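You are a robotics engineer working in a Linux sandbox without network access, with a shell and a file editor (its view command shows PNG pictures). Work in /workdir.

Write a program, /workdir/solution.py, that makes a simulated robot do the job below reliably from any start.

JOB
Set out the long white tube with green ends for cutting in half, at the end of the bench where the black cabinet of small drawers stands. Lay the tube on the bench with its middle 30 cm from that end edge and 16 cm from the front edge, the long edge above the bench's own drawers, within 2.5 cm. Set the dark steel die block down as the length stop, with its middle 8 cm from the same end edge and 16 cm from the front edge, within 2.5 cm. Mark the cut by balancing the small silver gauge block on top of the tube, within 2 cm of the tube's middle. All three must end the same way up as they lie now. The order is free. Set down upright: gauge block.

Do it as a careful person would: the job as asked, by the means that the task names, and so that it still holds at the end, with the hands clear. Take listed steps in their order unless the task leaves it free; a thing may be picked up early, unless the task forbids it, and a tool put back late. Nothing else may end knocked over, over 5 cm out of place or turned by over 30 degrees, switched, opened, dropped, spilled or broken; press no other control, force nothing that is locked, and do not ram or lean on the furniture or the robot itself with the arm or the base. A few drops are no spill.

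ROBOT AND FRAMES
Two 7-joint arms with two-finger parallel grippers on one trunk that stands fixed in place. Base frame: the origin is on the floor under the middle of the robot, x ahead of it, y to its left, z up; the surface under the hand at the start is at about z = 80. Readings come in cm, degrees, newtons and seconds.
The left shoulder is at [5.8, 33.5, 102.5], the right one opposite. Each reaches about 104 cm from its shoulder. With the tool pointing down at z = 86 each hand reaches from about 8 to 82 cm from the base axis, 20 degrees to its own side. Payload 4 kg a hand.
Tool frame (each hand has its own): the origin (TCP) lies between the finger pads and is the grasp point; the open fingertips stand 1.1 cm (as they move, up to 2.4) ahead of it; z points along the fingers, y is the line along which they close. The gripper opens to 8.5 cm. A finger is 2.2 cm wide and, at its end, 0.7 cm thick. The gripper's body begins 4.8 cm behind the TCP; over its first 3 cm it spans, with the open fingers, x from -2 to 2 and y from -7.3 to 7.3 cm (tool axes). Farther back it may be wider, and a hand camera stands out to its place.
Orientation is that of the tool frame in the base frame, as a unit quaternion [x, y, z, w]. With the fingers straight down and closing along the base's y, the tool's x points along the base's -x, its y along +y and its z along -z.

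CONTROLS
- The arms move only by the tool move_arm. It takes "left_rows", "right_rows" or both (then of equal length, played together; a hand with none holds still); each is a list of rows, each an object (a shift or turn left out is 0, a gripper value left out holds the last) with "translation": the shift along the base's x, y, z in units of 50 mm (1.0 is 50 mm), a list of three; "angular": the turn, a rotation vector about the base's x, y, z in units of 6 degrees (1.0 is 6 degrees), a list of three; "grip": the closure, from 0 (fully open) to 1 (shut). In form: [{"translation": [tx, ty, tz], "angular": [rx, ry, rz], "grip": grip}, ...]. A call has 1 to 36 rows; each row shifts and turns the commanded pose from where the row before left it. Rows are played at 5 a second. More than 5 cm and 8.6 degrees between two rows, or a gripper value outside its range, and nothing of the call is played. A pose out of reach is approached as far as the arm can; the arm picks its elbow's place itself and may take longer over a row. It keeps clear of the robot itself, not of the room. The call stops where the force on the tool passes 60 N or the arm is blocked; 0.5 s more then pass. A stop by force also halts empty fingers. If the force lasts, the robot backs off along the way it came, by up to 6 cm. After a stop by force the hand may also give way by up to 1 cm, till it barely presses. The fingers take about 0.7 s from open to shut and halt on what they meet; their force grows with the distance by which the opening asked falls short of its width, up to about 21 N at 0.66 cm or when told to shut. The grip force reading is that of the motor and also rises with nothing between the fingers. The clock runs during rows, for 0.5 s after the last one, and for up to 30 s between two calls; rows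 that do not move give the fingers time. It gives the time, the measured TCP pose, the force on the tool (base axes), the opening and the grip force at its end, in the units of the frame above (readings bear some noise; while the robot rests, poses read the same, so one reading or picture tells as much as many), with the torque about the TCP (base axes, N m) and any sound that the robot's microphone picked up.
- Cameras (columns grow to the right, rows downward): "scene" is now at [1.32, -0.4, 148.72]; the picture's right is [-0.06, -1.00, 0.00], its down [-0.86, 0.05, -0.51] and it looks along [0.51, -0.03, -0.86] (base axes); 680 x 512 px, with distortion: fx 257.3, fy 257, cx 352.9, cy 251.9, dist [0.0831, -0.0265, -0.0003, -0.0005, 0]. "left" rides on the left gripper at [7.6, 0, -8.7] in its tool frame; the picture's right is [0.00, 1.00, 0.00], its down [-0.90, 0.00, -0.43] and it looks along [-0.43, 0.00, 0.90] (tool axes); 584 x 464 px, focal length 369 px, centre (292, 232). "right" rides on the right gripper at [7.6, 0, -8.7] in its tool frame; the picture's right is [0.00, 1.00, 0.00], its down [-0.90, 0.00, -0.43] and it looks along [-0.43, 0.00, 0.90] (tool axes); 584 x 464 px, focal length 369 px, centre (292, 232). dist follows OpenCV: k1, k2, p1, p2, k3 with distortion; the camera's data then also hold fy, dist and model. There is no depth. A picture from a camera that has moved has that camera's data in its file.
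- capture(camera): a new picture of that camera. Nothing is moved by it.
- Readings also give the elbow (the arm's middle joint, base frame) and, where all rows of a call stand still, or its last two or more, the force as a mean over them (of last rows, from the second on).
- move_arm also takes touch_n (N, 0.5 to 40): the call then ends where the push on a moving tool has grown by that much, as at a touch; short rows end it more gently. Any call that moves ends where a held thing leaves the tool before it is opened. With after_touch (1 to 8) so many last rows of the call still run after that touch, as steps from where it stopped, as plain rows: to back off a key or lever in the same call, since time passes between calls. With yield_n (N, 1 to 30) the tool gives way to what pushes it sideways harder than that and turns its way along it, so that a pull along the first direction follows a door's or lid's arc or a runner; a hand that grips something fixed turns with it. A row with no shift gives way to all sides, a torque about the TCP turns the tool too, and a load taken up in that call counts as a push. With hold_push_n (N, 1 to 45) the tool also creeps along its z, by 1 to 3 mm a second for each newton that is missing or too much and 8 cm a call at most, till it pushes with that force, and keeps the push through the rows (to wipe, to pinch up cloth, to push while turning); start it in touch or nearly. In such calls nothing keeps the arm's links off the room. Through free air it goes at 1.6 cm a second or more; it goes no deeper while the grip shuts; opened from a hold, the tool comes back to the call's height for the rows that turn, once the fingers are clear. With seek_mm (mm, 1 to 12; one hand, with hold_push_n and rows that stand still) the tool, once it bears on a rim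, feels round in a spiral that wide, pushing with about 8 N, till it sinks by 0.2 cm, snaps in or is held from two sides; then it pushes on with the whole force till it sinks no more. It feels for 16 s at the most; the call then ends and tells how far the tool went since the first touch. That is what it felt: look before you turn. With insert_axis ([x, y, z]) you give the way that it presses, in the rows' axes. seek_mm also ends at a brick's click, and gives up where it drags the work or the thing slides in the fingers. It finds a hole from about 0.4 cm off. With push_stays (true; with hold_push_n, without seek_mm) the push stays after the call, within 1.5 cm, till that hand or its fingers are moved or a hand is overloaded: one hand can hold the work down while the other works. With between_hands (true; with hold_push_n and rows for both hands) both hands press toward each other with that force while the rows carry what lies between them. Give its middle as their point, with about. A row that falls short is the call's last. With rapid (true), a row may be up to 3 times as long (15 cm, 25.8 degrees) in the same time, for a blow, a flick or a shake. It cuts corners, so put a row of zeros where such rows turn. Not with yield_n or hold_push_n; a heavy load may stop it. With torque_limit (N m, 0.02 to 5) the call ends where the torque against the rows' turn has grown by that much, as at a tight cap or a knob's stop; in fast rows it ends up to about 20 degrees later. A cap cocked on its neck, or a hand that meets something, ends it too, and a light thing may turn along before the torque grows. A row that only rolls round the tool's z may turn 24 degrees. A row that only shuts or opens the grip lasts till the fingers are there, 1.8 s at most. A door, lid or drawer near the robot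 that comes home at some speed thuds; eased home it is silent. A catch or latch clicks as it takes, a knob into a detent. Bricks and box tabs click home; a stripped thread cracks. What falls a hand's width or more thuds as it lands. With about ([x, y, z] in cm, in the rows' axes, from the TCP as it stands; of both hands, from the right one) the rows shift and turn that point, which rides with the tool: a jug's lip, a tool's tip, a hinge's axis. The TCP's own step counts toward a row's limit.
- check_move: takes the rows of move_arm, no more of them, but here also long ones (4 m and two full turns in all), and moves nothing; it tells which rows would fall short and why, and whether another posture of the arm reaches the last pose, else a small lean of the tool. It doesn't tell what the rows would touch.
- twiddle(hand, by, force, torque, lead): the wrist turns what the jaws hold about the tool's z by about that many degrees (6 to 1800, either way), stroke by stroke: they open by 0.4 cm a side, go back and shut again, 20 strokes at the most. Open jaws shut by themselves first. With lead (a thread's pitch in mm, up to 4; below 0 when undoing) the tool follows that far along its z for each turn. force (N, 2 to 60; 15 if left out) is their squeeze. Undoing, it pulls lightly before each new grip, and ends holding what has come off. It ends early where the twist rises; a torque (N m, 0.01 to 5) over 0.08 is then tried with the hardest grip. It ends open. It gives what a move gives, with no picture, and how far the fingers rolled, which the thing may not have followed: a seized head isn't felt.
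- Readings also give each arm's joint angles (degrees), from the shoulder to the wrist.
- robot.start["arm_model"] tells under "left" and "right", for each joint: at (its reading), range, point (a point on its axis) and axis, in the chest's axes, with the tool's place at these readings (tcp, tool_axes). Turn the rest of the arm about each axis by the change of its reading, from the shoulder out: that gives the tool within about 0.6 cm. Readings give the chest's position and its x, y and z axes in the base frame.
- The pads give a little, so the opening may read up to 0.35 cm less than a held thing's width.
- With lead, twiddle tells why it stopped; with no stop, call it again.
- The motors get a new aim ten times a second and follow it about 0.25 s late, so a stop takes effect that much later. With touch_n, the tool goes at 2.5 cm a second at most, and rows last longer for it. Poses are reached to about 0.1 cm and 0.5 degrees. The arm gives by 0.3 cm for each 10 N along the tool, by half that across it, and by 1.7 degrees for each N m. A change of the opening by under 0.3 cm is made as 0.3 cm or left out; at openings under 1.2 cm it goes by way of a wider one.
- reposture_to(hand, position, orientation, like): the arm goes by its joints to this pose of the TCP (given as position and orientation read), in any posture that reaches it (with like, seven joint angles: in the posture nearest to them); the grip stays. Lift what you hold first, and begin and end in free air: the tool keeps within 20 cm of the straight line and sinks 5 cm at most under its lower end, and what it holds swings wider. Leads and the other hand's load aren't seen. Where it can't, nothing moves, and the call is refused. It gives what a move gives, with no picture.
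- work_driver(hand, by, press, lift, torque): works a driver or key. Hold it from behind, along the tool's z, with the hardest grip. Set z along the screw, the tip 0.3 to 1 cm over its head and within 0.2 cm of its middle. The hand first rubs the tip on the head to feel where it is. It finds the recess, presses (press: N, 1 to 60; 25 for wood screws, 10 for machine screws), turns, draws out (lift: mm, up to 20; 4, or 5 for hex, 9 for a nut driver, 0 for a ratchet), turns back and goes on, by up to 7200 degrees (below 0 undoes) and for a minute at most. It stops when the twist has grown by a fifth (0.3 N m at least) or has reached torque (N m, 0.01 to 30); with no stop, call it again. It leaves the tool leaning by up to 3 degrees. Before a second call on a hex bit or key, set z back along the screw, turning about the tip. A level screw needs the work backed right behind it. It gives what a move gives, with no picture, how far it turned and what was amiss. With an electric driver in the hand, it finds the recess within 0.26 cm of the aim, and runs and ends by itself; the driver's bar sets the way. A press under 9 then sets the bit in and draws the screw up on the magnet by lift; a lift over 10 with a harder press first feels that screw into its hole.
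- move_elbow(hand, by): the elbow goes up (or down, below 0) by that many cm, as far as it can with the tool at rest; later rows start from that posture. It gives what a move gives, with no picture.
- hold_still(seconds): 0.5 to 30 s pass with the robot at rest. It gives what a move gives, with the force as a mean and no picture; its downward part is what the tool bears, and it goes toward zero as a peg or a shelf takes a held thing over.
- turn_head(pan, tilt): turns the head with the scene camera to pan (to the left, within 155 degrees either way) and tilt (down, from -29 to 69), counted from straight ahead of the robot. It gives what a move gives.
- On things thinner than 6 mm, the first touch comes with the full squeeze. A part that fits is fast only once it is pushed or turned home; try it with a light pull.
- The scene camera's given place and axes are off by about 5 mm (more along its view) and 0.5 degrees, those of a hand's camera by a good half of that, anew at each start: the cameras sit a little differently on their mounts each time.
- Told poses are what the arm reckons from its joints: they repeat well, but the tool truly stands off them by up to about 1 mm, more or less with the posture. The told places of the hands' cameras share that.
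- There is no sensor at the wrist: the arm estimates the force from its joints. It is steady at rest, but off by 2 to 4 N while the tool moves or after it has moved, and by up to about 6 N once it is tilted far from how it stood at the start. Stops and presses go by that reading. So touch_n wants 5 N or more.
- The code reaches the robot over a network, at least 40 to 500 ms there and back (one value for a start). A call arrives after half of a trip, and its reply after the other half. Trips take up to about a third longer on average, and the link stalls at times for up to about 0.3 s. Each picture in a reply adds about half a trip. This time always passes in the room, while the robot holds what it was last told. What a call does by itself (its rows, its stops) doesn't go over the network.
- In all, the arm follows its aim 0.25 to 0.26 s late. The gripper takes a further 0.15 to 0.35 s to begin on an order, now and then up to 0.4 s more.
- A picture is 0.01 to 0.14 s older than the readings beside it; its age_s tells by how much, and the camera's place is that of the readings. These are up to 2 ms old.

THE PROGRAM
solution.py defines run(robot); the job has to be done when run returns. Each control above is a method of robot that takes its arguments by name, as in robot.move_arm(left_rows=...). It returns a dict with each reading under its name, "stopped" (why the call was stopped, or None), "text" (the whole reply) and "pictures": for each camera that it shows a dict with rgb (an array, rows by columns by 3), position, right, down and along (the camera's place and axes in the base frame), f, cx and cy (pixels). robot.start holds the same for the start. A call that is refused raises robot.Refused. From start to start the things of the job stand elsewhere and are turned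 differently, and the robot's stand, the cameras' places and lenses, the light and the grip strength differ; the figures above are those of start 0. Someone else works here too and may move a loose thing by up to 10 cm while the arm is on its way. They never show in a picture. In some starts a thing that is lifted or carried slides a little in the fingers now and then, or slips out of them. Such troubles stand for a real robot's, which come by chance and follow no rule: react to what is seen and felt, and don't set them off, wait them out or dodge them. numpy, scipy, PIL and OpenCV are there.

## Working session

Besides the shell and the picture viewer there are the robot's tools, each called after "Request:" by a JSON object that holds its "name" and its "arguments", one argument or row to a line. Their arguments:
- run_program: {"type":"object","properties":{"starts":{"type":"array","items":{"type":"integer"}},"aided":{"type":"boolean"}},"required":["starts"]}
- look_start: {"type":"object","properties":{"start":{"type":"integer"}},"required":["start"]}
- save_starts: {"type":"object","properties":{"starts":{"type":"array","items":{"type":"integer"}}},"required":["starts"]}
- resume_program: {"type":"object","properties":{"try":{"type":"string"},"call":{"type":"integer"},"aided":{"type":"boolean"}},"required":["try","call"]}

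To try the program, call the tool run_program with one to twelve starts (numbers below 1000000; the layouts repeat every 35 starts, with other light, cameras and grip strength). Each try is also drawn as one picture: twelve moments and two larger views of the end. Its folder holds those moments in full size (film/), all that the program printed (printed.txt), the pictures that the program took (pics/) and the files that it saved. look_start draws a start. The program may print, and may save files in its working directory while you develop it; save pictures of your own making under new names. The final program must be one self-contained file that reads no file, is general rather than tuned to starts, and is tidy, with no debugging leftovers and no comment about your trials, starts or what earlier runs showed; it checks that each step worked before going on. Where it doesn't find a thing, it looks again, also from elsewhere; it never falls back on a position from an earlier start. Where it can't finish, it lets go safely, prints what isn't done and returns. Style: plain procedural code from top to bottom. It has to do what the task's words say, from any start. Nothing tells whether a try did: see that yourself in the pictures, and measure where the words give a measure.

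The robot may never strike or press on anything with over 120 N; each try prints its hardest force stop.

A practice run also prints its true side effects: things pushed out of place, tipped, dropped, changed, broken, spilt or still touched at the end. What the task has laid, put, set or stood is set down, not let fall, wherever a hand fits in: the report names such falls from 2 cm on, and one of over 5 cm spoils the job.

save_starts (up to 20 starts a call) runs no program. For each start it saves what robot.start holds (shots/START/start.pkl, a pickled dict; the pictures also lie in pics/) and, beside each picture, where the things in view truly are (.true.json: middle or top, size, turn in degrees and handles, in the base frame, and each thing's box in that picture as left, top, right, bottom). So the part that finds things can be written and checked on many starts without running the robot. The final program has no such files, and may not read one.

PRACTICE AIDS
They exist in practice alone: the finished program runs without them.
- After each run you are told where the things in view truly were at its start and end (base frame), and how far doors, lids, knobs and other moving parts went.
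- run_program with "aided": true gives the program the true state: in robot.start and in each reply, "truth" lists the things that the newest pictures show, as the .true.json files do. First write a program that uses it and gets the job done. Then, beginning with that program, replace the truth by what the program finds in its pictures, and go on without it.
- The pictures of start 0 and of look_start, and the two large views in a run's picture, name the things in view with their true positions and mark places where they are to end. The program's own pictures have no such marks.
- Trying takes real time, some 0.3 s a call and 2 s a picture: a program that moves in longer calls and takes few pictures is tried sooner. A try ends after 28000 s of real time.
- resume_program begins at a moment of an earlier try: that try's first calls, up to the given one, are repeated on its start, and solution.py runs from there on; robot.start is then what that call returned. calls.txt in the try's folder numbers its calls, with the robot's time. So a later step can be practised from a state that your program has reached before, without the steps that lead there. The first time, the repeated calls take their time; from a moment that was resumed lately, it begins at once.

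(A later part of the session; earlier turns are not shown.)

Request:
{"name": "run_program", "arguments": {
  "starts": [420003,455005,490010,525013,560018,595019,630023,665024,700030,735034],
  "aided": false
}}

```text
start 420003: the program ran to its end; ended at 206 s after 83 calls; force stops 0; side effects: none; picture: runs/023_start420003/film.png
truly, at the start (base frame, cm): shipping tube middle [72.2, -1.7, 80.7], turned 90.0 degrees; tool bench top [60.5, 85.0, 80.0], turned 90.0 degrees; crimp die middle [51.5, -22.0, 81.9], turned -147.0 degrees; gauge block middle [50.2, 28.0, 81.0], turned 135.0 degrees; rag middle [60.1, 44.5, 80.2], its own corners [[70.8, 41.8, 80.1], [70.7, 41.9, 80.3], [51.2, 38.7, 80.3], [51.1, 38.5, 80.1]], 59% lying open; top left small parts cabinet drawer middle [86.5, 19.6, 104.8], slid to 0.0 (shut 0.0, open 12.5); top second small parts cabinet drawer middle [86.5, 9.9, 104.8], slid to 0.0 (shut 0.0, open 12.5); top right small parts cabinet drawer middle [86.5, -9.5, 104.8], slid to 0.0 (shut 0.0, open 12.5)
truly, at the end (base frame, cm): shipping tube middle [41.4, 5.1, 80.7], turned 90.0 degrees; crimp die middle [41.6, -16.8, 81.9], turned 180.0 degrees; gauge block middle [41.5, 5.2, 82.4], turned 89.0 degrees; tweezers middle [39.6, 55.0, 80.5], turned -90.0 degrees; demagnetiser run button middle [62.2, 55.8, 86.8], slid to -0.0 (shut 0.0, open 0.4); rag middle [60.1, 44.5, 80.2], its own corners [[70.8, 41.8, 80.1], [70.7, 41.9, 80.3], [51.2, 38.7, 80.3], [51.1, 38.5, 80.1]], 59% lying open; press punch middle [44.0, 74.7, 80.9], turned -90.0 degrees
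truly, parts that move: top left small parts cabinet drawer slides from 0 (shut) to 125 (open) mm: 0 at the start, 0 to 0 on the way, 0 at the end; top second small parts cabinet drawer slides from 0 (shut) to 125 (open) mm: 0 at the start, 0 to 0 on the way, 0 at the end; top right small parts cabinet drawer slides from 0 (shut) to 125 (open) mm: 0 at the start, 0 to 0 on the way, 0 at the end; demagnetiser run button slides from 0 (shut) to 4 (open) mm: -0 at the start, -0 to -0 on the way, -0 at the end; tool bench upper drawer slides from 0 (shut) to 336 (open) mm: 0 at the start, 0 to 0 on the way, 0 at the end; second right small parts cabinet drawer slides from 0 (shut) to 125 (open) mm: 0 at the start, 0 to 0 on the way, 0 at the end; top third small parts cabinet drawer slides from 0 (shut) to 125 (open) mm: 0 at the start, 0 to 0 on the way, 0 at the end; second third small parts cabinet drawer slides from 0 (shut) to 125 (open) mm: 0 at the start, 0 to 0 on the way, 0 at the end
All three things are in place.

start 455005: the program ran to its end; ended at 193 s after 78 calls; force stops 0; side effects: none; picture: runs/023_start455005/film.png
truly, at the start (base frame, cm): shipping tube middle [59.4, -8.0, 80.7], turned 90.0 degrees; tool bench top [60.5, 75.0, 80.0], turned 90.0 degrees; crimp die middle [54.0, -27.0, 81.9], turned 90.0 degrees; gauge block middle [55.7, 20.8, 81.0], turned 27.0 degrees; rag middle [60.1, 34.5, 80.2], its own corners [[70.8, 31.8, 80.1], [70.7, 31.9, 80.3], [51.2, 28.7, 80.3], [51.1, 28.5, 80.1]], 59% lying open; oil can middle [80.0, 25.1, 89.3], turned -90.0 degrees; top left small parts cabinet drawer middle [86.5, 9.6, 104.8], slid to 0.0 (shut 0.0, open 12.5); second left small parts cabinet drawer middle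 [86.5, 9.6, 97.5], slid to 0.0 (shut 0.0, open 12.5); demagnetiser run button middle [62.2, 45.8, 86.8], slid to -0.0 (shut 0.0, open 0.4); third left small parts cabinet drawer middle [86.5, 9.6, 90.2], slid to 0.0 (shut 0.0, open 12.5); top second small parts cabinet drawer middle [86.5, -0.1, 104.8], slid to 0.0 (shut 0.0, open 12.5); second second small parts cabinet drawer middle [86.5, -0.1, 97.5], slid to 0.0 (shut 0.0, open 12.5); third second small parts cabinet drawer middle [86.5, -0.1, 90.2], slid to 0.0 (shut 0.0, open 12.5); bottom left small parts cabinet drawer middle [86.5, 9.6, 82.9], slid to 0.0 (shut 0.0, open 12.5); tweezers middle [39.6, 45.0, 80.5], turned -90.0 degrees; top third small parts cabinet drawer middle [86.5, -9.8, 104.8], slid to 0.0 (shut 0.0, open 12.5)
truly, at the end (base frame, cm): shipping tube middle [41.6, -5.0, 80.7], turned 90.0 degrees; tool bench top [60.5, 75.0, 80.0], turned 90.0 degrees; crimp die middle [41.5, -26.4, 81.9], turned 90.0 degrees; gauge block middle [41.6, -4.9, 82.4], turned 90.0 degrees; tweezers middle [39.6, 45.0, 80.5], turned -90.0 degrees; demagnetiser run button middle [62.2, 45.8, 86.8], slid to -0.0 (shut 0.0, open 0.4); press punch middle [44.0, 64.7, 80.9], turned -90.0 degrees; rag middle [60.1, 34.5, 80.2], its own corners [[70.8, 31.8, 80.1], [70.7, 31.9, 80.3], [51.2, 28.7, 80.3], [51.1, 28.5, 80.1]], 59% lying open; demagnetiser power switch middle [61.7, 66.8, 86.2], turned to 0.0 degrees (shut 0.0, open 90.0)
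truly, parts that move: top left small parts cabinet drawer slides from 0 (shut) to 125 (open) mm: 0 at the start, 0 to 0 on the way, 0 at the end; second left small parts cabinet drawer slides from 0 (shut) to 125 (open) mm: 0 at the start, 0 to 0 on the way, 0 at the end; demagnetiser run button slides from 0 (shut) to 4 (open) mm: -0 at the start, -0 to -0 on the way, -0 at the end; third left small parts cabinet drawer slides from 0 (shut) to 125 (open) mm: 0 at the start, 0 to 0 on the way, 0 at the end; top second small parts cabinet drawer slides from 0 (shut) to 125 (open) mm: 0 at the start, 0 to 0 on the way, 0 at the end; second second small parts cabinet drawer slides from 0 (shut) to 125 (open) mm: 0 at the start, 0 to 0 on the way, 0 at the end; third second small parts cabinet drawer slides from 0 (shut) to 125 (open) mm: 0 at the start, 0 to 0 on the way, 0 at the end; bottom left small parts cabinet drawer slides from 0 (shut) to 125 (open) mm: 0 at the start, 0 to 0 on the way, 0 at the end
All three things are in place.

start 490010: the program ran to its end; ended at 217 s after 84 calls; force stops 0; side effects: none; picture: runs/023_start490010/film.png
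truly, at the start (base frame, cm): shipping tube middle [66.8, -3.5, 80.7], turned 90.0 degrees; crimp die middle [50.5, -24.2, 81.9], turned 65.0 degrees; gauge block middle [48.5, 23.7, 81.0], turned -51.0 degrees; top left small parts cabinet drawer middle [81.5, 14.6, 104.8], slid to 0.0 (shut 0.0, open 12.5); second left small parts cabinet drawer middle [81.5, 14.6, 97.5], slid to 0.0 (shut 0.0, open 12.5); oil can middle [75.0, 30.1, 89.3], turned -90.0 degrees; top second small parts cabinet drawer middle [81.5, 4.9, 104.8], slid to 0.0 (shut 0.0, open 12.5); second second small parts cabinet drawer middle [81.5, 4.9, 97.5], slid to 0.0 (shut 0.0, open 12.5); third left small parts cabinet drawer middle [81.5, 14.6, 90.2], slid to 0.0 (shut 0.0, open 12.5); rag middle [55.1, 39.5, 80.2], its own corners [[65.8, 36.8, 80.1], [65.7, 36.9, 80.3], [46.2, 33.7, 80.3], [46.1, 33.5, 80.1]], 59% lying open; third second small parts cabinet drawer middle [81.5, 4.9, 90.2], slid to 0.0 (shut 0.0, open 12.5); bottom left small parts cabinet drawer middle [81.5, 14.6, 82.9], slid to 0.0 (shut 0.0, open 12.5); top third small parts cabinet drawer middle [81.5, -4.8, 104.8], slid to 0.0 (shut 0.0, open 12.5); second third small parts cabinet drawer middle [81.5, -4.8, 97.5], slid to 0.0 (shut 0.0, open 12.5); bottom second small parts cabinet drawer middle [81.5, 4.9, 82.9], slid to 0.0 (shut 0.0, open 12.5); third third small parts cabinet drawer middle [81.5, -4.8, 90.2], slid to 0.0 (shut 0.0, open 12.5)
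truly, at the end (base frame, cm): shipping tube middle [36.3, 0.0, 80.7], turned 90.0 degrees; crimp die middle [36.2, -21.9, 81.9], turned 89.0 degrees; gauge block middle [36.4, 0.0, 82.4], turned -91.0 degrees; tweezers middle [34.6, 50.0, 80.5], turned -90.0 degrees; demagnetiser run button middle [57.2, 50.8, 86.8], slid to -0.0 (shut 0.0, open 0.4); rag middle [55.1, 39.5, 80.2], its own corners [[65.8, 36.8, 80.1], [65.7, 36.9, 80.3], [46.2, 33.7, 80.3], [46.1, 33.5, 80.1]], 59% lying open; press punch middle [39.0, 69.7, 80.9], turned -90.0 degrees; demagnetiser power switch middle [56.7, 71.8, 86.2], turned to 0.0 degrees (shut 0.0, open 90.0)
truly, parts that move: top left small parts cabinet drawer slides from 0 (shut) to 125 (open) mm: 0 at the start, 0 to 0 on the way, 0 at the end; second left small parts cabinet drawer slides from 0 (shut) to 125 (open) mm: 0 at the start, 0 to 0 on the way, 0 at the end; top second small parts cabinet drawer slides from 0 (shut) to 125 (open) mm: 0 at the start, 0 to 0 on the way, 0 at the end; second second small parts cabinet drawer slides from 0 (shut) to 125 (open) mm: 0 at the start, 0 to 0 on the way, 0 at the end; third left small parts cabinet drawer slides from 0 (shut) to 125 (open) mm: 0 at the start, 0 to 0 on the way, 0 at the end; third second small parts cabinet drawer slides from 0 (shut) to 125 (open) mm: 0 at the start, 0 to 0 on the way, 0 at the end; bottom left small parts cabinet drawer slides from 0 (shut) to 125 (open) mm: 0 at the start, 0 to 0 on the way, 0 at the end; top third small parts cabinet drawer slides from 0 (shut) to 125 (open) mm: 0 at the start, 0 to 0 on the way, 0 at the end
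All three things are in place.

start 525013: the program ran to its end; ended at 164 s after 86 calls; force stops 0; side effects: none; picture: runs/023_start525013/film.png
truly, at the start (base frame, cm): shipping tube middle [61.2, -3.5, 80.7], turned 90.0 degrees; crimp die middle [45.8, -21.3, 81.9], turned 146.0 degrees; gauge block middle [48.9, 17.8, 81.0], turned -143.0 degrees; top second small parts cabinet drawer middle [81.5, 4.9, 104.8], slid to 0.0 (shut 0.0, open 12.5); second second small parts cabinet drawer middle [81.5, 4.9, 97.5], slid to 0.0 (shut 0.0, open 12.5); top third small parts cabinet drawer middle [81.5, -4.8, 104.8], slid to 0.0 (shut 0.0, open 12.5); second left small parts cabinet drawer middle [81.5, 14.6, 97.5], slid to 0.0 (shut 0.0, open 12.5); top right small parts cabinet drawer middle [81.5, -14.5, 104.8], slid to 0.0 (shut 0.0, open 12.5); second third small parts cabinet drawer middle [81.5, -4.8, 97.5], slid to 0.0 (shut 0.0, open 12.5); third second small parts cabinet drawer middle [81.5, 4.9, 90.2], slid to 0.0 (shut 0.0, open 12.5); third left small parts cabinet drawer middle [81.5, 14.6, 90.2], slid to 0.0 (shut 0.0, open 12.5); second right small parts cabinet drawer middle [81.5, -14.5, 97.5], slid to 0.0 (shut 0.0, open 12.5); oil can middle [75.0, 30.1, 89.3], turned -90.0 degrees; third third small parts cabinet drawer middle [81.5, -4.8, 90.2], slid to 0.0 (shut 0.0, open 12.5)
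truly, at the end (base frame, cm): shipping tube middle [35.7, -0.3, 80.7], turned 90.0 degrees; crimp die middle [35.7, -22.4, 81.9], turned -180.0 degrees; gauge block middle [35.8, -0.4, 82.4], turned -89.0 degrees; tweezers middle [34.6, 50.0, 80.5], turned -90.0 degrees; demagnetiser run button middle [57.2, 50.8, 86.8], slid to -0.0 (shut 0.0, open 0.4); rag middle [55.1, 39.5, 80.2], its own corners [[65.8, 36.8, 80.1], [65.7, 36.9, 80.3], [46.2, 33.7, 80.3], [46.1, 33.5, 80.1]], 59% lying open; press punch middle [39.0, 69.7, 80.9], turned -90.0 degrees; demagnetiser power switch middle [56.7, 71.8, 86.2], turned to 0.0 degrees (shut 0.0, open 90.0)
truly, parts that move: top second small parts cabinet drawer slides from 0 (shut) to 125 (open) mm: 0 at the start, 0 to 0 on the way, 0 at the end; second second small parts cabinet drawer slides from 0 (shut) to 125 (open) mm: 0 at the start, 0 to 0 on the way, 0 at the end; top third small parts cabinet drawer slides from 0 (shut) to 125 (open) mm: 0 at the start, 0 to 0 on the way, 0 at the end; second left small parts cabinet drawer slides from 0 (shut) to 125 (open) mm: 0 at the start, 0 to 0 on the way, 0 at the end; top right small parts cabinet drawer slides from 0 (shut) to 125 (open) mm: 0 at the start, 0 to 0 on the way, 0 at the end; second third small parts cabinet drawer slides from 0 (shut) to 125 (open) mm: 0 at the start, 0 to 0 on the way, 0 at the end; third second small parts cabinet drawer slides from 0 (shut) to 125 (open) mm: 0 at the start, 0 to 0 on the way, 0 at the end; third left small parts cabinet drawer slides from 0 (shut) to 125 (open) mm: 0 at the start, 0 to 0 on the way, 0 at the end
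The die has slipped out of the fingers and will be looked for again.
All three things are in place.

start 560018: the program ran to its end; ended at 177 s after 74 calls; force stops 0; side effects: none; picture: runs/023_start560018/film.png
truly, at the start (base frame, cm): shipping tube middle [59.5, -9.5, 80.7], turned 90.0 degrees; crimp die middle [53.3, -32.5, 81.9], turned 159.0 degrees; gauge block middle [53.0, 17.4, 81.0], turned 153.0 degrees; top left small parts cabinet drawer middle [86.5, 9.6, 104.8], slid to 0.0 (shut 0.0, open 12.5); second left small parts cabinet drawer middle [86.5, 9.6, 97.5], slid to 0.0 (shut 0.0, open 12.5); top second small parts cabinet drawer middle [86.5, -0.1, 104.8], slid to 0.0 (shut 0.0, open 12.5); second second small parts cabinet drawer middle [86.5, -0.1, 97.5], slid to 0.0 (shut 0.0, open 12.5); oil can middle [80.0, 25.1, 89.3], turned -90.0 degrees; rag middle [60.1, 34.5, 80.2], its own corners [[70.8, 31.8, 80.1], [70.7, 31.9, 80.3], [51.2, 28.7, 80.3], [51.1, 28.5, 80.1]], 59% lying open; third left small parts cabinet drawer middle [86.5, 9.6, 90.2], slid to 0.0 (shut 0.0, open 12.5); third second small parts cabinet drawer middle [86.5, -0.1, 90.2], slid to 0.0 (shut 0.0, open 12.5); top third small parts cabinet drawer middle [86.5, -9.8, 104.8], slid to 0.0 (shut 0.0, open 12.5); second third small parts cabinet drawer middle [86.5, -9.8, 97.5], slid to 0.0 (shut 0.0, open 12.5); bottom left small parts cabinet drawer middle [86.5, 9.6, 82.9], slid to 0.0 (shut 0.0, open 12.5); bottom second small parts cabinet drawer middle [86.5, -0.1, 82.9], slid to 0.0 (shut 0.0, open 12.5); third third small parts cabinet drawer middle [86.5, -9.8, 90.2], slid to 0.0 (shut 0.0, open 12.5)
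truly, at the end (base frame, cm): shipping tube middle [40.2, -4.7, 80.7], turned 91.0 degrees; tool bench top [60.5, 75.0, 80.0], turned 90.0 degrees; crimp die middle [40.9, -26.7, 81.9], turned -179.0 degrees; gauge block middle [40.1, -4.5, 82.4], turned 90.0 degrees; tweezers middle [39.6, 43.6, 80.5], turned -90.0 degrees; demagnetiser run button middle [62.2, 45.8, 86.8], slid to -0.0 (shut 0.0, open 0.4); press punch middle [44.0, 64.7, 80.9], turned -90.0 degrees; rag middle [60.1, 34.5, 80.2], its own corners [[70.8, 31.8, 80.1], [70.7, 31.9, 80.3], [51.2, 28.7, 80.3], [51.1, 28.5, 80.1]], 59% lying open; demagnetiser power switch middle [61.7, 66.8, 86.2], turned to 0.0 degrees (shut 0.0, open 90.0)
truly, parts that move: top left small parts cabinet drawer slides from 0 (shut) to 125 (open) mm: 0 at the start, 0 to 0 on the way, 0 at the end; second left small parts cabinet drawer slides from 0 (shut) to 125 (open) mm: 0 at the start, 0 to 0 on the way, 0 at the end; top second small parts cabinet drawer slides from 0 (shut) to 125 (open) mm: 0 at the start, 0 to 0 on the way, 0 at the end; second second small parts cabinet drawer slides from 0 (shut) to 125 (open) mm: 0 at the start, 0 to 0 on the way, 0 at the end; third left small parts cabinet drawer slides from 0 (shut) to 125 (open) mm: 0 at the start, 0 to 0 on the way, 0 at the end; third second small parts cabinet drawer slides from 0 (shut) to 125 (open) mm: 0 at the start, 0 to 0 on the way, 0 at the end; top third small parts cabinet drawer slides from 0 (shut) to 125 (open) mm: 0 at the start, 0 to 0 on the way, 0 at the end; second third small parts cabinet drawer slides from 0 (shut) to 125 (open) mm: 0 at the start, 0 to 0 on the way, 0 at the end
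All three things are in place.

start 595019: the program ran to its end; ended at 198 s after 92 calls; force stops 0; side effects: none; picture: runs/023_start595019/film.png
truly, at the start (base frame, cm): shipping tube middle [53.7, -9.4, 80.7], turned 90.0 degrees; crimp die middle [45.7, -28.2, 81.9], turned -136.0 degrees; gauge block middle [47.6, 12.9, 81.0], turned 55.0 degrees; top left small parts cabinet drawer middle [81.5, 9.6, 104.8], slid to 0.0 (shut 0.0, open 12.5); top second small parts cabinet drawer middle [81.5, -0.1, 104.8], slid to 0.0 (shut 0.0, open 12.5); second left small parts cabinet drawer middle [81.5, 9.6, 97.5], slid to 0.0 (shut 0.0, open 12.5); second second small parts cabinet drawer middle [81.5, -0.1, 97.5], slid to 0.0 (shut 0.0, open 12.5); top right small parts cabinet drawer middle [81.5, -19.5, 104.8], slid to 0.0 (shut 0.0, open 12.5); top third small parts cabinet drawer middle [81.5, -9.8, 104.8], slid to 0.0 (shut 0.0, open 12.5); third left small parts cabinet drawer middle [81.5, 9.6, 90.2], slid to 0.0 (shut 0.0, open 12.5); second right small parts cabinet drawer middle [81.5, -19.5, 97.5], slid to 0.0 (shut 0.0, open 12.5); oil can middle [75.0, 25.1, 89.3], turned -90.0 degrees; rag middle [55.1, 34.5, 80.2], its own corners [[65.8, 31.8, 80.1], [65.7, 31.9, 80.3], [46.2, 28.7, 80.3], [46.1, 28.5, 80.1]], 59% lying open; third second small parts cabinet drawer middle [81.5, -0.1, 90.2], slid to 0.0 (shut 0.0, open 12.5); second third small parts cabinet drawer middle [81.5, -9.8, 97.5], slid to 0.0 (shut 0.0, open 12.5); third right small parts cabinet drawer middle [81.5, -19.5, 90.2], slid to 0.0 (shut 0.0, open 12.5)
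truly, at the end (base frame, cm): shipping tube middle [36.0, -4.7, 80.7], turned 90.0 degrees; tool bench top [55.5, 75.0, 80.0], turned 90.0 degrees; crimp die middle [36.1, -26.6, 81.9], turned -180.0 degrees; gauge block middle [36.1, -5.0, 82.4], turned 90.0 degrees; tweezers middle [32.8, 45.0, 80.5], turned -90.0 degrees; demagnetiser run button middle [57.2, 45.8, 86.8], slid to -0.0 (shut 0.0, open 0.4); rag middle [55.1, 34.5, 80.2], its own corners [[65.8, 31.8, 80.1], [65.7, 31.9, 80.3], [46.2, 28.7, 80.3], [46.1, 28.5, 80.1]], 59% lying open; press punch middle [39.0, 64.7, 80.9], turned -90.0 degrees; demagnetiser power switch middle [56.7, 66.8, 86.2], turned to 0.0 degrees (shut 0.0, open 90.0)
truly, parts that move: top left small parts cabinet drawer slides from 0 (shut) to 125 (open) mm: 0 at the start, 0 to 0 on the way, 0 at the end; top second small parts cabinet drawer slides from 0 (shut) to 125 (open) mm: 0 at the start, 0 to 0 on the way, 0 at the end; second left small parts cabinet drawer slides from 0 (shut) to 125 (open) mm: 0 at the start, 0 to 0 on the way, 0 at the end; second second small parts cabinet drawer slides from 0 (shut) to 125 (open) mm: 0 at the start, 0 to 0 on the way, 0 at the end; top right small parts cabinet drawer slides from 0 (shut) to 125 (open) mm: 0 at the start, 0 to 0 on the way, 0 at the end; top third small parts cabinet drawer slides from 0 (shut) to 125 (open) mm: 0 at the start, 0 to 0 on the way, 0 at the end; third left small parts cabinet drawer slides from 0 (shut) to 125 (open) mm: 0 at the start, 0 to 0 on the way, 0 at the end; second right small parts cabinet drawer slides from 0 (shut) to 125 (open) mm: 0 at the start, 0 to 0 on the way, 0 at the end
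The block has slipped out of the fingers and will be looked for again.
All three things are in place.

start 630023: the program ran to its end; ended at 186 s after 82 calls; force stops 0; side effects: none; picture: runs/023_start630023/film.png
truly, at the start (base frame, cm): shipping tube middle [61.1, -8.3, 80.7], turned 90.0 degrees; tool bench top [65.5, 75.0, 80.0], turned 90.0 degrees; crimp die middle [60.9, -30.3, 81.9], turned 41.0 degrees; gauge block middle [57.2, 19.9, 81.0], turned -40.0 degrees; rag middle [65.1, 34.6, 80.2], its own corners [[75.8, 31.8, 80.1], [75.7, 31.9, 80.3], [56.2, 28.7, 80.3], [56.1, 28.5, 80.1]], 59% lying open; top left small parts cabinet drawer middle [91.5, 9.6, 104.8], slid to 0.0 (shut 0.0, open 12.5); second left small parts cabinet drawer middle [91.5, 9.6, 97.5], slid to 0.0 (shut 0.0, open 12.5); oil can middle [85.0, 25.1, 89.3], turned -90.0 degrees; top second small parts cabinet drawer middle [91.5, -0.1, 104.8], slid to 0.0 (shut 0.0, open 12.5); second second small parts cabinet drawer middle [91.5, -0.1, 97.5], slid to 0.0 (shut 0.0, open 12.5); third left small parts cabinet drawer middle [91.5, 9.6, 90.2], slid to 0.0 (shut 0.0, open 12.5); third second small parts cabinet drawer middle [91.5, -0.1, 90.2], slid to 0.0 (shut 0.0, open 12.5); tool bench upper drawer middle [49.4, -8.0, 64.1], slid to 0.0 (shut 0.0, open 33.6); top third small parts cabinet drawer middle [91.5, -9.8, 104.8], slid to 0.0 (shut 0.0, open 12.5); second third small parts cabinet drawer middle [91.5, -9.8, 97.5], slid to 0.0 (shut 0.0, open 12.5); bottom left small parts cabinet drawer middle [91.5, 9.6, 82.9], slid to 0.0 (shut 0.0, open 12.5)
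truly, at the end (base frame, cm): shipping tube middle [45.9, -4.8, 80.7], turned 90.0 degrees; tool bench top [65.5, 75.0, 80.0], turned 90.0 degrees; crimp die middle [46.2, -26.8, 81.9], turned 0.0 degrees; gauge block middle [45.8, -4.9, 82.4], turned -90.0 degrees; tweezers middle [44.6, 45.0, 80.5], turned -90.0 degrees; demagnetiser run button middle [67.2, 45.8, 86.8], slid to -0.0 (shut 0.0, open 0.4); press punch middle [49.0, 64.7, 80.9], turned -90.0 degrees; rag middle [65.1, 34.6, 80.2], its own corners [[75.8, 31.8, 80.1], [75.7, 31.9, 80.3], [56.2, 28.7, 80.3], [56.1, 28.5, 80.1]], 59% lying open
truly, parts that move: top left small parts cabinet drawer slides from 0 (shut) to 125 (open) mm: 0 at the start, 0 to 0 on the way, 0 at the end; second left small parts cabinet drawer slides from 0 (shut) to 125 (open) mm: 0 at the start, 0 to 0 on the way, 0 at the end; top second small parts cabinet drawer slides from 0 (shut) to 125 (open) mm: 0 at the start, 0 to 0 on the way, 0 at the end; second second small parts cabinet drawer slides from 0 (shut) to 125 (open) mm: 0 at the start, 0 to 0 on the way, 0 at the end; third left small parts cabinet drawer slides from 0 (shut) to 125 (open) mm: 0 at the start, 0 to 0 on the way, 0 at the end; third second small parts cabinet drawer slides from 0 (shut) to 125 (open) mm: 0 at the start, 0 to 0 on the way, 0 at the end; tool bench upper drawer slides from 0 (shut) to 336 (open) mm: 0 at the start, 0 to 0 on the way, 0 at the end; top third small parts cabinet drawer slides from 0 (shut) to 125 (open) mm: 0 at the start, 0 to 0 on the way, 0 at the end
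All three things are in place.

start 665024: the program ran to its end; ended at 168 s after 74 calls; force stops 0; side effects: none; picture: runs/023_start665024/film.png
truly, at the start (base frame, cm): shipping tube middle [56.5, -3.7, 80.7], turned 90.0 degrees; tool bench top [60.5, 80.0, 80.0], turned 90.0 degrees; crimp die middle [55.0, -23.0, 81.9], turned -161.0 degrees; gauge block middle [53.6, 26.0, 81.0], turned 124.0 degrees; top right small parts cabinet drawer middle [86.5, -14.5, 104.8], slid to 0.0 (shut 0.0, open 12.5); rag middle [60.1, 39.5, 80.2], its own corners [[70.8, 36.8, 80.1], [70.7, 36.9, 80.3], [51.2, 33.7, 80.3], [51.1, 33.5, 80.1]], 59% lying open; second right small parts cabinet drawer middle [86.5, -14.5, 97.5], slid to 0.0 (shut 0.0, open 12.5); third right small parts cabinet drawer middle [86.5, -14.5, 90.2], slid to 0.0 (shut 0.0, open 12.5); top third small parts cabinet drawer middle [86.5, -4.8, 104.8], slid to 0.0 (shut 0.0, open 12.5); top left small parts cabinet drawer middle [86.5, 14.6, 104.8], slid to 0.0 (shut 0.0, open 12.5); second third small parts cabinet drawer middle [86.5, -4.8, 97.5], slid to 0.0 (shut 0.0, open 12.5); second left small parts cabinet drawer middle [86.5, 14.6, 97.5], slid to 0.0 (shut 0.0, open 12.5); top second small parts cabinet drawer middle [86.5, 4.9, 104.8], slid to 0.0 (shut 0.0, open 12.5); oil can middle [80.0, 30.1, 89.3], turned -90.0 degrees; tool bench upper drawer middle [44.4, -3.0, 64.1], slid to 0.0 (shut 0.0, open 33.6); second second small parts cabinet drawer middle [86.5, 4.9, 97.5], slid to 0.0 (shut 0.0, open 12.5)
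truly, at the end (base frame, cm): shipping tube middle [41.4, 0.0, 80.7], turned 90.0 degrees; crimp die middle [41.7, -21.9, 81.9], turned -180.0 degrees; gauge block middle [41.3, -0.3, 82.4], turned 91.0 degrees; tweezers middle [39.6, 50.0, 80.5], turned -90.0 degrees; demagnetiser run button middle [62.2, 50.8, 86.8], slid to -0.0 (shut 0.0, open 0.4); rag middle [60.1, 39.5, 80.2], its own corners [[70.8, 36.8, 80.1], [70.7, 36.9, 80.3], [51.2, 33.7, 80.3], [51.1, 33.5, 80.1]], 59% lying open; press punch middle [44.0, 69.7, 80.9], turned -90.0 degrees
truly, parts that move: top right small parts cabinet drawer slides from 0 (shut) to 125 (open) mm: 0 at the start, 0 to 0 on the way, 0 at the end; second right small parts cabinet drawer slides from 0 (shut) to 125 (open) mm: 0 at the start, 0 to 0 on the way, 0 at the end; third right small parts cabinet drawer slides from 0 (shut) to 125 (open) mm: 0 at the start, 0 to 0 on the way, 0 at the end; top third small parts cabinet drawer slides from 0 (shut) to 125 (open) mm: 0 at the start, 0 to 0 on the way, 0 at the end; top left small parts cabinet drawer slides from 0 (shut) to 125 (open) mm: 0 at the start, 0 to 0 on the way, 0 at the end; second third small parts cabinet drawer slides from 0 (shut) to 125 (open) mm: 0 at the start, 0 to 0 on the way, 0 at the end; second left small parts cabinet drawer slides from 0 (shut) to 125 (open) mm: 0 at the start, 0 to 0 on the way, 0 at the end; top second small parts cabinet drawer slides from 0 (shut) to 125 (open) mm: 0 at the start, 0 to 0 on the way, 0 at the end
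All three things are in place.

start 700030: the program ran to its end; ended at 204 s after 98 calls; force stops 0; side effects: none; picture: runs/023_start700030/film.png
truly, at the start (base frame, cm): shipping tube middle [74.1, -0.2, 80.7], turned 90.0 degrees; tool bench top [60.5, 85.0, 80.0], turned 90.0 degrees; crimp die middle [52.6, -17.7, 81.9], turned -162.0 degrees; gauge block middle [53.4, 27.1, 81.0], turned -39.0 degrees; top left small parts cabinet drawer middle [86.5, 19.6, 104.8], slid to 0.0 (shut 0.0, open 12.5); second left small parts cabinet drawer middle [86.5, 19.6, 97.5], slid to 0.0 (shut 0.0, open 12.5); top second small parts cabinet drawer middle [86.5, 9.9, 104.8], slid to 0.0 (shut 0.0, open 12.5); second second small parts cabinet drawer middle [86.5, 9.9, 97.5], slid to 0.0 (shut 0.0, open 12.5); rag middle [60.1, 44.5, 80.2], its own corners [[70.8, 41.8, 80.1], [70.7, 41.9, 80.3], [51.2, 38.7, 80.3], [51.1, 38.5, 80.1]], 59% lying open; oil can middle [80.0, 35.1, 89.3], turned -90.0 degrees; third left small parts cabinet drawer middle [86.5, 19.6, 90.2], slid to 0.0 (shut 0.0, open 12.5); third second small parts cabinet drawer middle [86.5, 9.9, 90.2], slid to 0.0 (shut 0.0, open 12.5); top third small parts cabinet drawer middle [86.5, 0.2, 104.8], slid to 0.0 (shut 0.0, open 12.5); second third small parts cabinet drawer middle [86.5, 0.2, 97.5], slid to 0.0 (shut 0.0, open 12.5); bottom left small parts cabinet drawer middle [86.5, 19.6, 82.9], slid to 0.0 (shut 0.0, open 12.5); third third small parts cabinet drawer middle [86.5, 0.2, 90.2], slid to 0.0 (shut 0.0, open 12.5)
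truly, at the end (base frame, cm): shipping tube middle [41.0, 5.3, 80.7], turned 90.0 degrees; crimp die middle [41.0, -16.8, 81.9], turned 180.0 degrees; gauge block middle [41.1, 5.5, 82.4], turned -90.0 degrees; tweezers middle [39.6, 53.6, 80.5], turned -90.0 degrees; demagnetiser run button middle [62.2, 55.8, 86.8], slid to -0.0 (shut 0.0, open 0.4); rag middle [60.1, 44.5, 80.2], its own corners [[70.8, 41.8, 80.1], [70.7, 41.9, 80.3], [51.2, 38.7, 80.3], [51.1, 38.5, 80.1]], 59% lying open; press punch middle [44.0, 74.7, 80.9], turned -90.0 degrees
truly, parts that move: top left small parts cabinet drawer slides from 0 (shut) to 125 (open) mm: 0 at the start, 0 to 0 on the way, 0 at the end; second left small parts cabinet drawer slides from 0 (shut) to 125 (open) mm: 0 at the start, 0 to 0 on the way, 0 at the end; top second small parts cabinet drawer slides from 0 (shut) to 125 (open) mm: 0 at the start, 0 to 0 on the way, 0 at the end; second second small parts cabinet drawer slides from 0 (shut) to 125 (open) mm: 0 at the start, 0 to 0 on the way, 0 at the end; third left small parts cabinet drawer slides from 0 (shut) to 125 (open) mm: 0 at the start, 0 to 0 on the way, 0 at the end; third second small parts cabinet drawer slides from 0 (shut) to 125 (open) mm: 0 at the start, 0 to 0 on the way, 0 at the end; top third small parts cabinet drawer slides from 0 (shut) to 125 (open) mm: 0 at the start, 0 to 0 on the way, 0 at the end; second third small parts cabinet drawer slides from 0 (shut) to 125 (open) mm: 0 at the start, 0 to 0 on the way, 0 at the end
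The tube has slipped out of the fingers and will be looked for again.
All three things are in place.

start 735034: the program ran to its end; ended at 196 s after 93 calls; force stops 0; side effects: none; picture: runs/023_start735034/film.png
truly, at the start (base frame, cm): shipping tube middle [69.5, -1.5, 80.7], turned 90.0 degrees; tool bench top [60.5, 85.0, 80.0], turned 90.0 degrees; crimp die middle [51.1, -12.5, 81.9], turned 174.0 degrees; gauge block middle [55.0, 26.2, 81.0], turned 62.0 degrees; rag middle [60.1, 44.5, 80.2], its own corners [[70.8, 41.8, 80.1], [70.7, 41.9, 80.3], [51.2, 38.7, 80.3], [51.1, 38.5, 80.1]], 59% lying open; oil can middle [80.0, 35.1, 89.3], turned -90.0 degrees; top left small parts cabinet drawer middle [86.5, 19.6, 104.8], slid to 0.0 (shut 0.0, open 12.5); second left small parts cabinet drawer middle [86.5, 19.6, 97.5], slid to 0.0 (shut 0.0, open 12.5); demagnetiser run button middle [62.2, 55.8, 86.8], slid to -0.0 (shut 0.0, open 0.4); top second small parts cabinet drawer middle [86.5, 9.9, 104.8], slid to 0.0 (shut 0.0, open 12.5); third left small parts cabinet drawer middle [86.5, 19.6, 90.2], slid to 0.0 (shut 0.0, open 12.5); second second small parts cabinet drawer middle [86.5, 9.9, 97.5], slid to 0.0 (shut 0.0, open 12.5); tweezers middle [39.6, 53.7, 80.5], turned -90.0 degrees; third second small parts cabinet drawer middle [86.5, 9.9, 90.2], slid to 0.0 (shut 0.0, open 12.5); bottom left small parts cabinet drawer middle [86.5, 19.6, 82.9], slid to 0.0 (shut 0.0, open 12.5); top third small parts cabinet drawer middle [86.5, 0.2, 104.8], slid to 0.0 (shut 0.0, open 12.5)
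truly, at the end (base frame, cm): shipping tube middle [41.1, 5.1, 80.7], turned 90.0 degrees; crimp die middle [40.9, -17.0, 81.9], turned -180.0 degrees; gauge block middle [41.0, 5.1, 82.4], turned 90.0 degrees; tweezers middle [39.6, 53.7, 80.5], turned -90.0 degrees; demagnetiser run button middle [62.2, 55.8, 86.8], slid to -0.0 (shut 0.0, open 0.4); rag middle [60.1, 44.5, 80.2], its own corners [[70.8, 41.8, 80.1], [70.7, 41.9, 80.3], [51.2, 38.7, 80.3], [51.1, 38.5, 80.1]], 59% lying open; press punch middle [44.0, 74.7, 80.9], turned -90.0 degrees
truly, parts that move: top left small parts cabinet drawer slides from 0 (shut) to 125 (open) mm: 0 at the start, 0 to 0 on the way, 0 at the end; second left small parts cabinet drawer slides from 0 (shut) to 125 (open) mm: 0 at the start, 0 to 0 on the way, 0 at the end; demagnetiser run button slides from 0 (shut) to 4 (open) mm: -0 at the start, -0 to -0 on the way, -0 at the end; top second small parts cabinet drawer slides from 0 (shut) to 125 (open) mm: 0 at the start, 0 to 0 on the way, 0 at the end; third left small parts cabinet drawer slides from 0 (shut) to 125 (open) mm: 0 at the start, 0 to 0 on the way, 0 at the end; second second small parts cabinet drawer slides from 0 (shut) to 125 (open) mm: 0 at the start, 0 to 0 on the way, 0 at the end; third second small parts cabinet drawer slides from 0 (shut) to 125 (open) mm: 0 at the start, 0 to 0 on the way, 0 at the end; bottom left small parts cabinet drawer slides from 0 (shut) to 125 (open) mm: 0 at the start, 0 to 0 on the way, 0 at the end
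The die has slipped out of the fingers and will be looked for again.
All three things are in place.
```

```bash
cd /workdir && cmp solution.py core.py && echo same && python -m py_compile solution.py && wc -l solution.py && grep -nE "open\(|truth|imwrite|\.save\(|pickle" solution.py; ls -d runs/023* ; ls runs/023_start595019
```

```text
same
962 solution.py
runs/023_start420003
runs/023_start455005
runs/023_start490010
runs/023_start525013
runs/023_start560018
runs/023_start595019
runs/023_start630023
runs/023_start665024
runs/023_start700030
runs/023_start735034
calls.txt
film
film.png
pics
printed.txt
solution.py
```

View /workdir/runs/023_start595019/film.png

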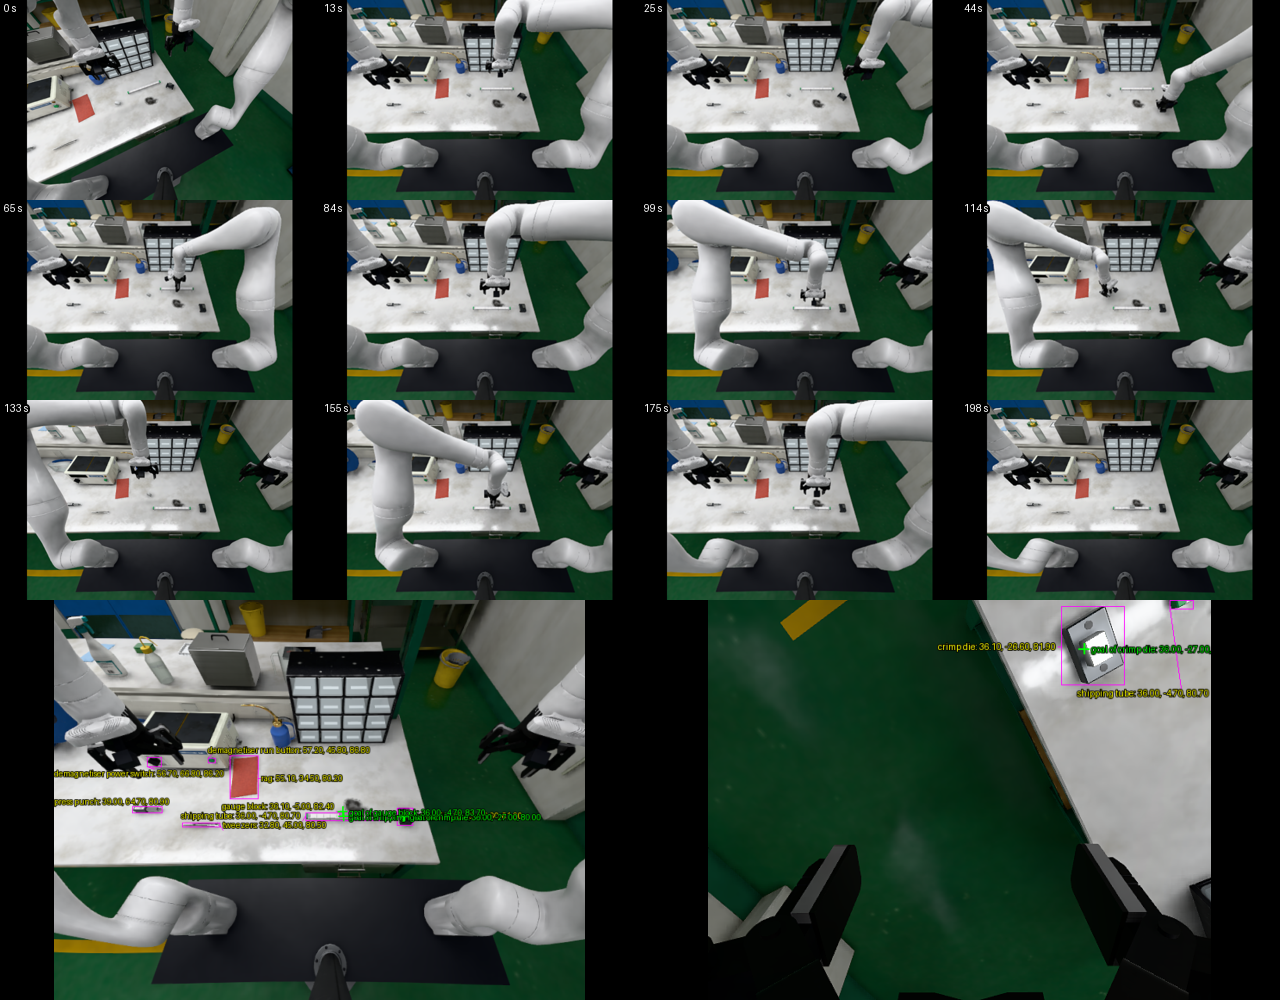

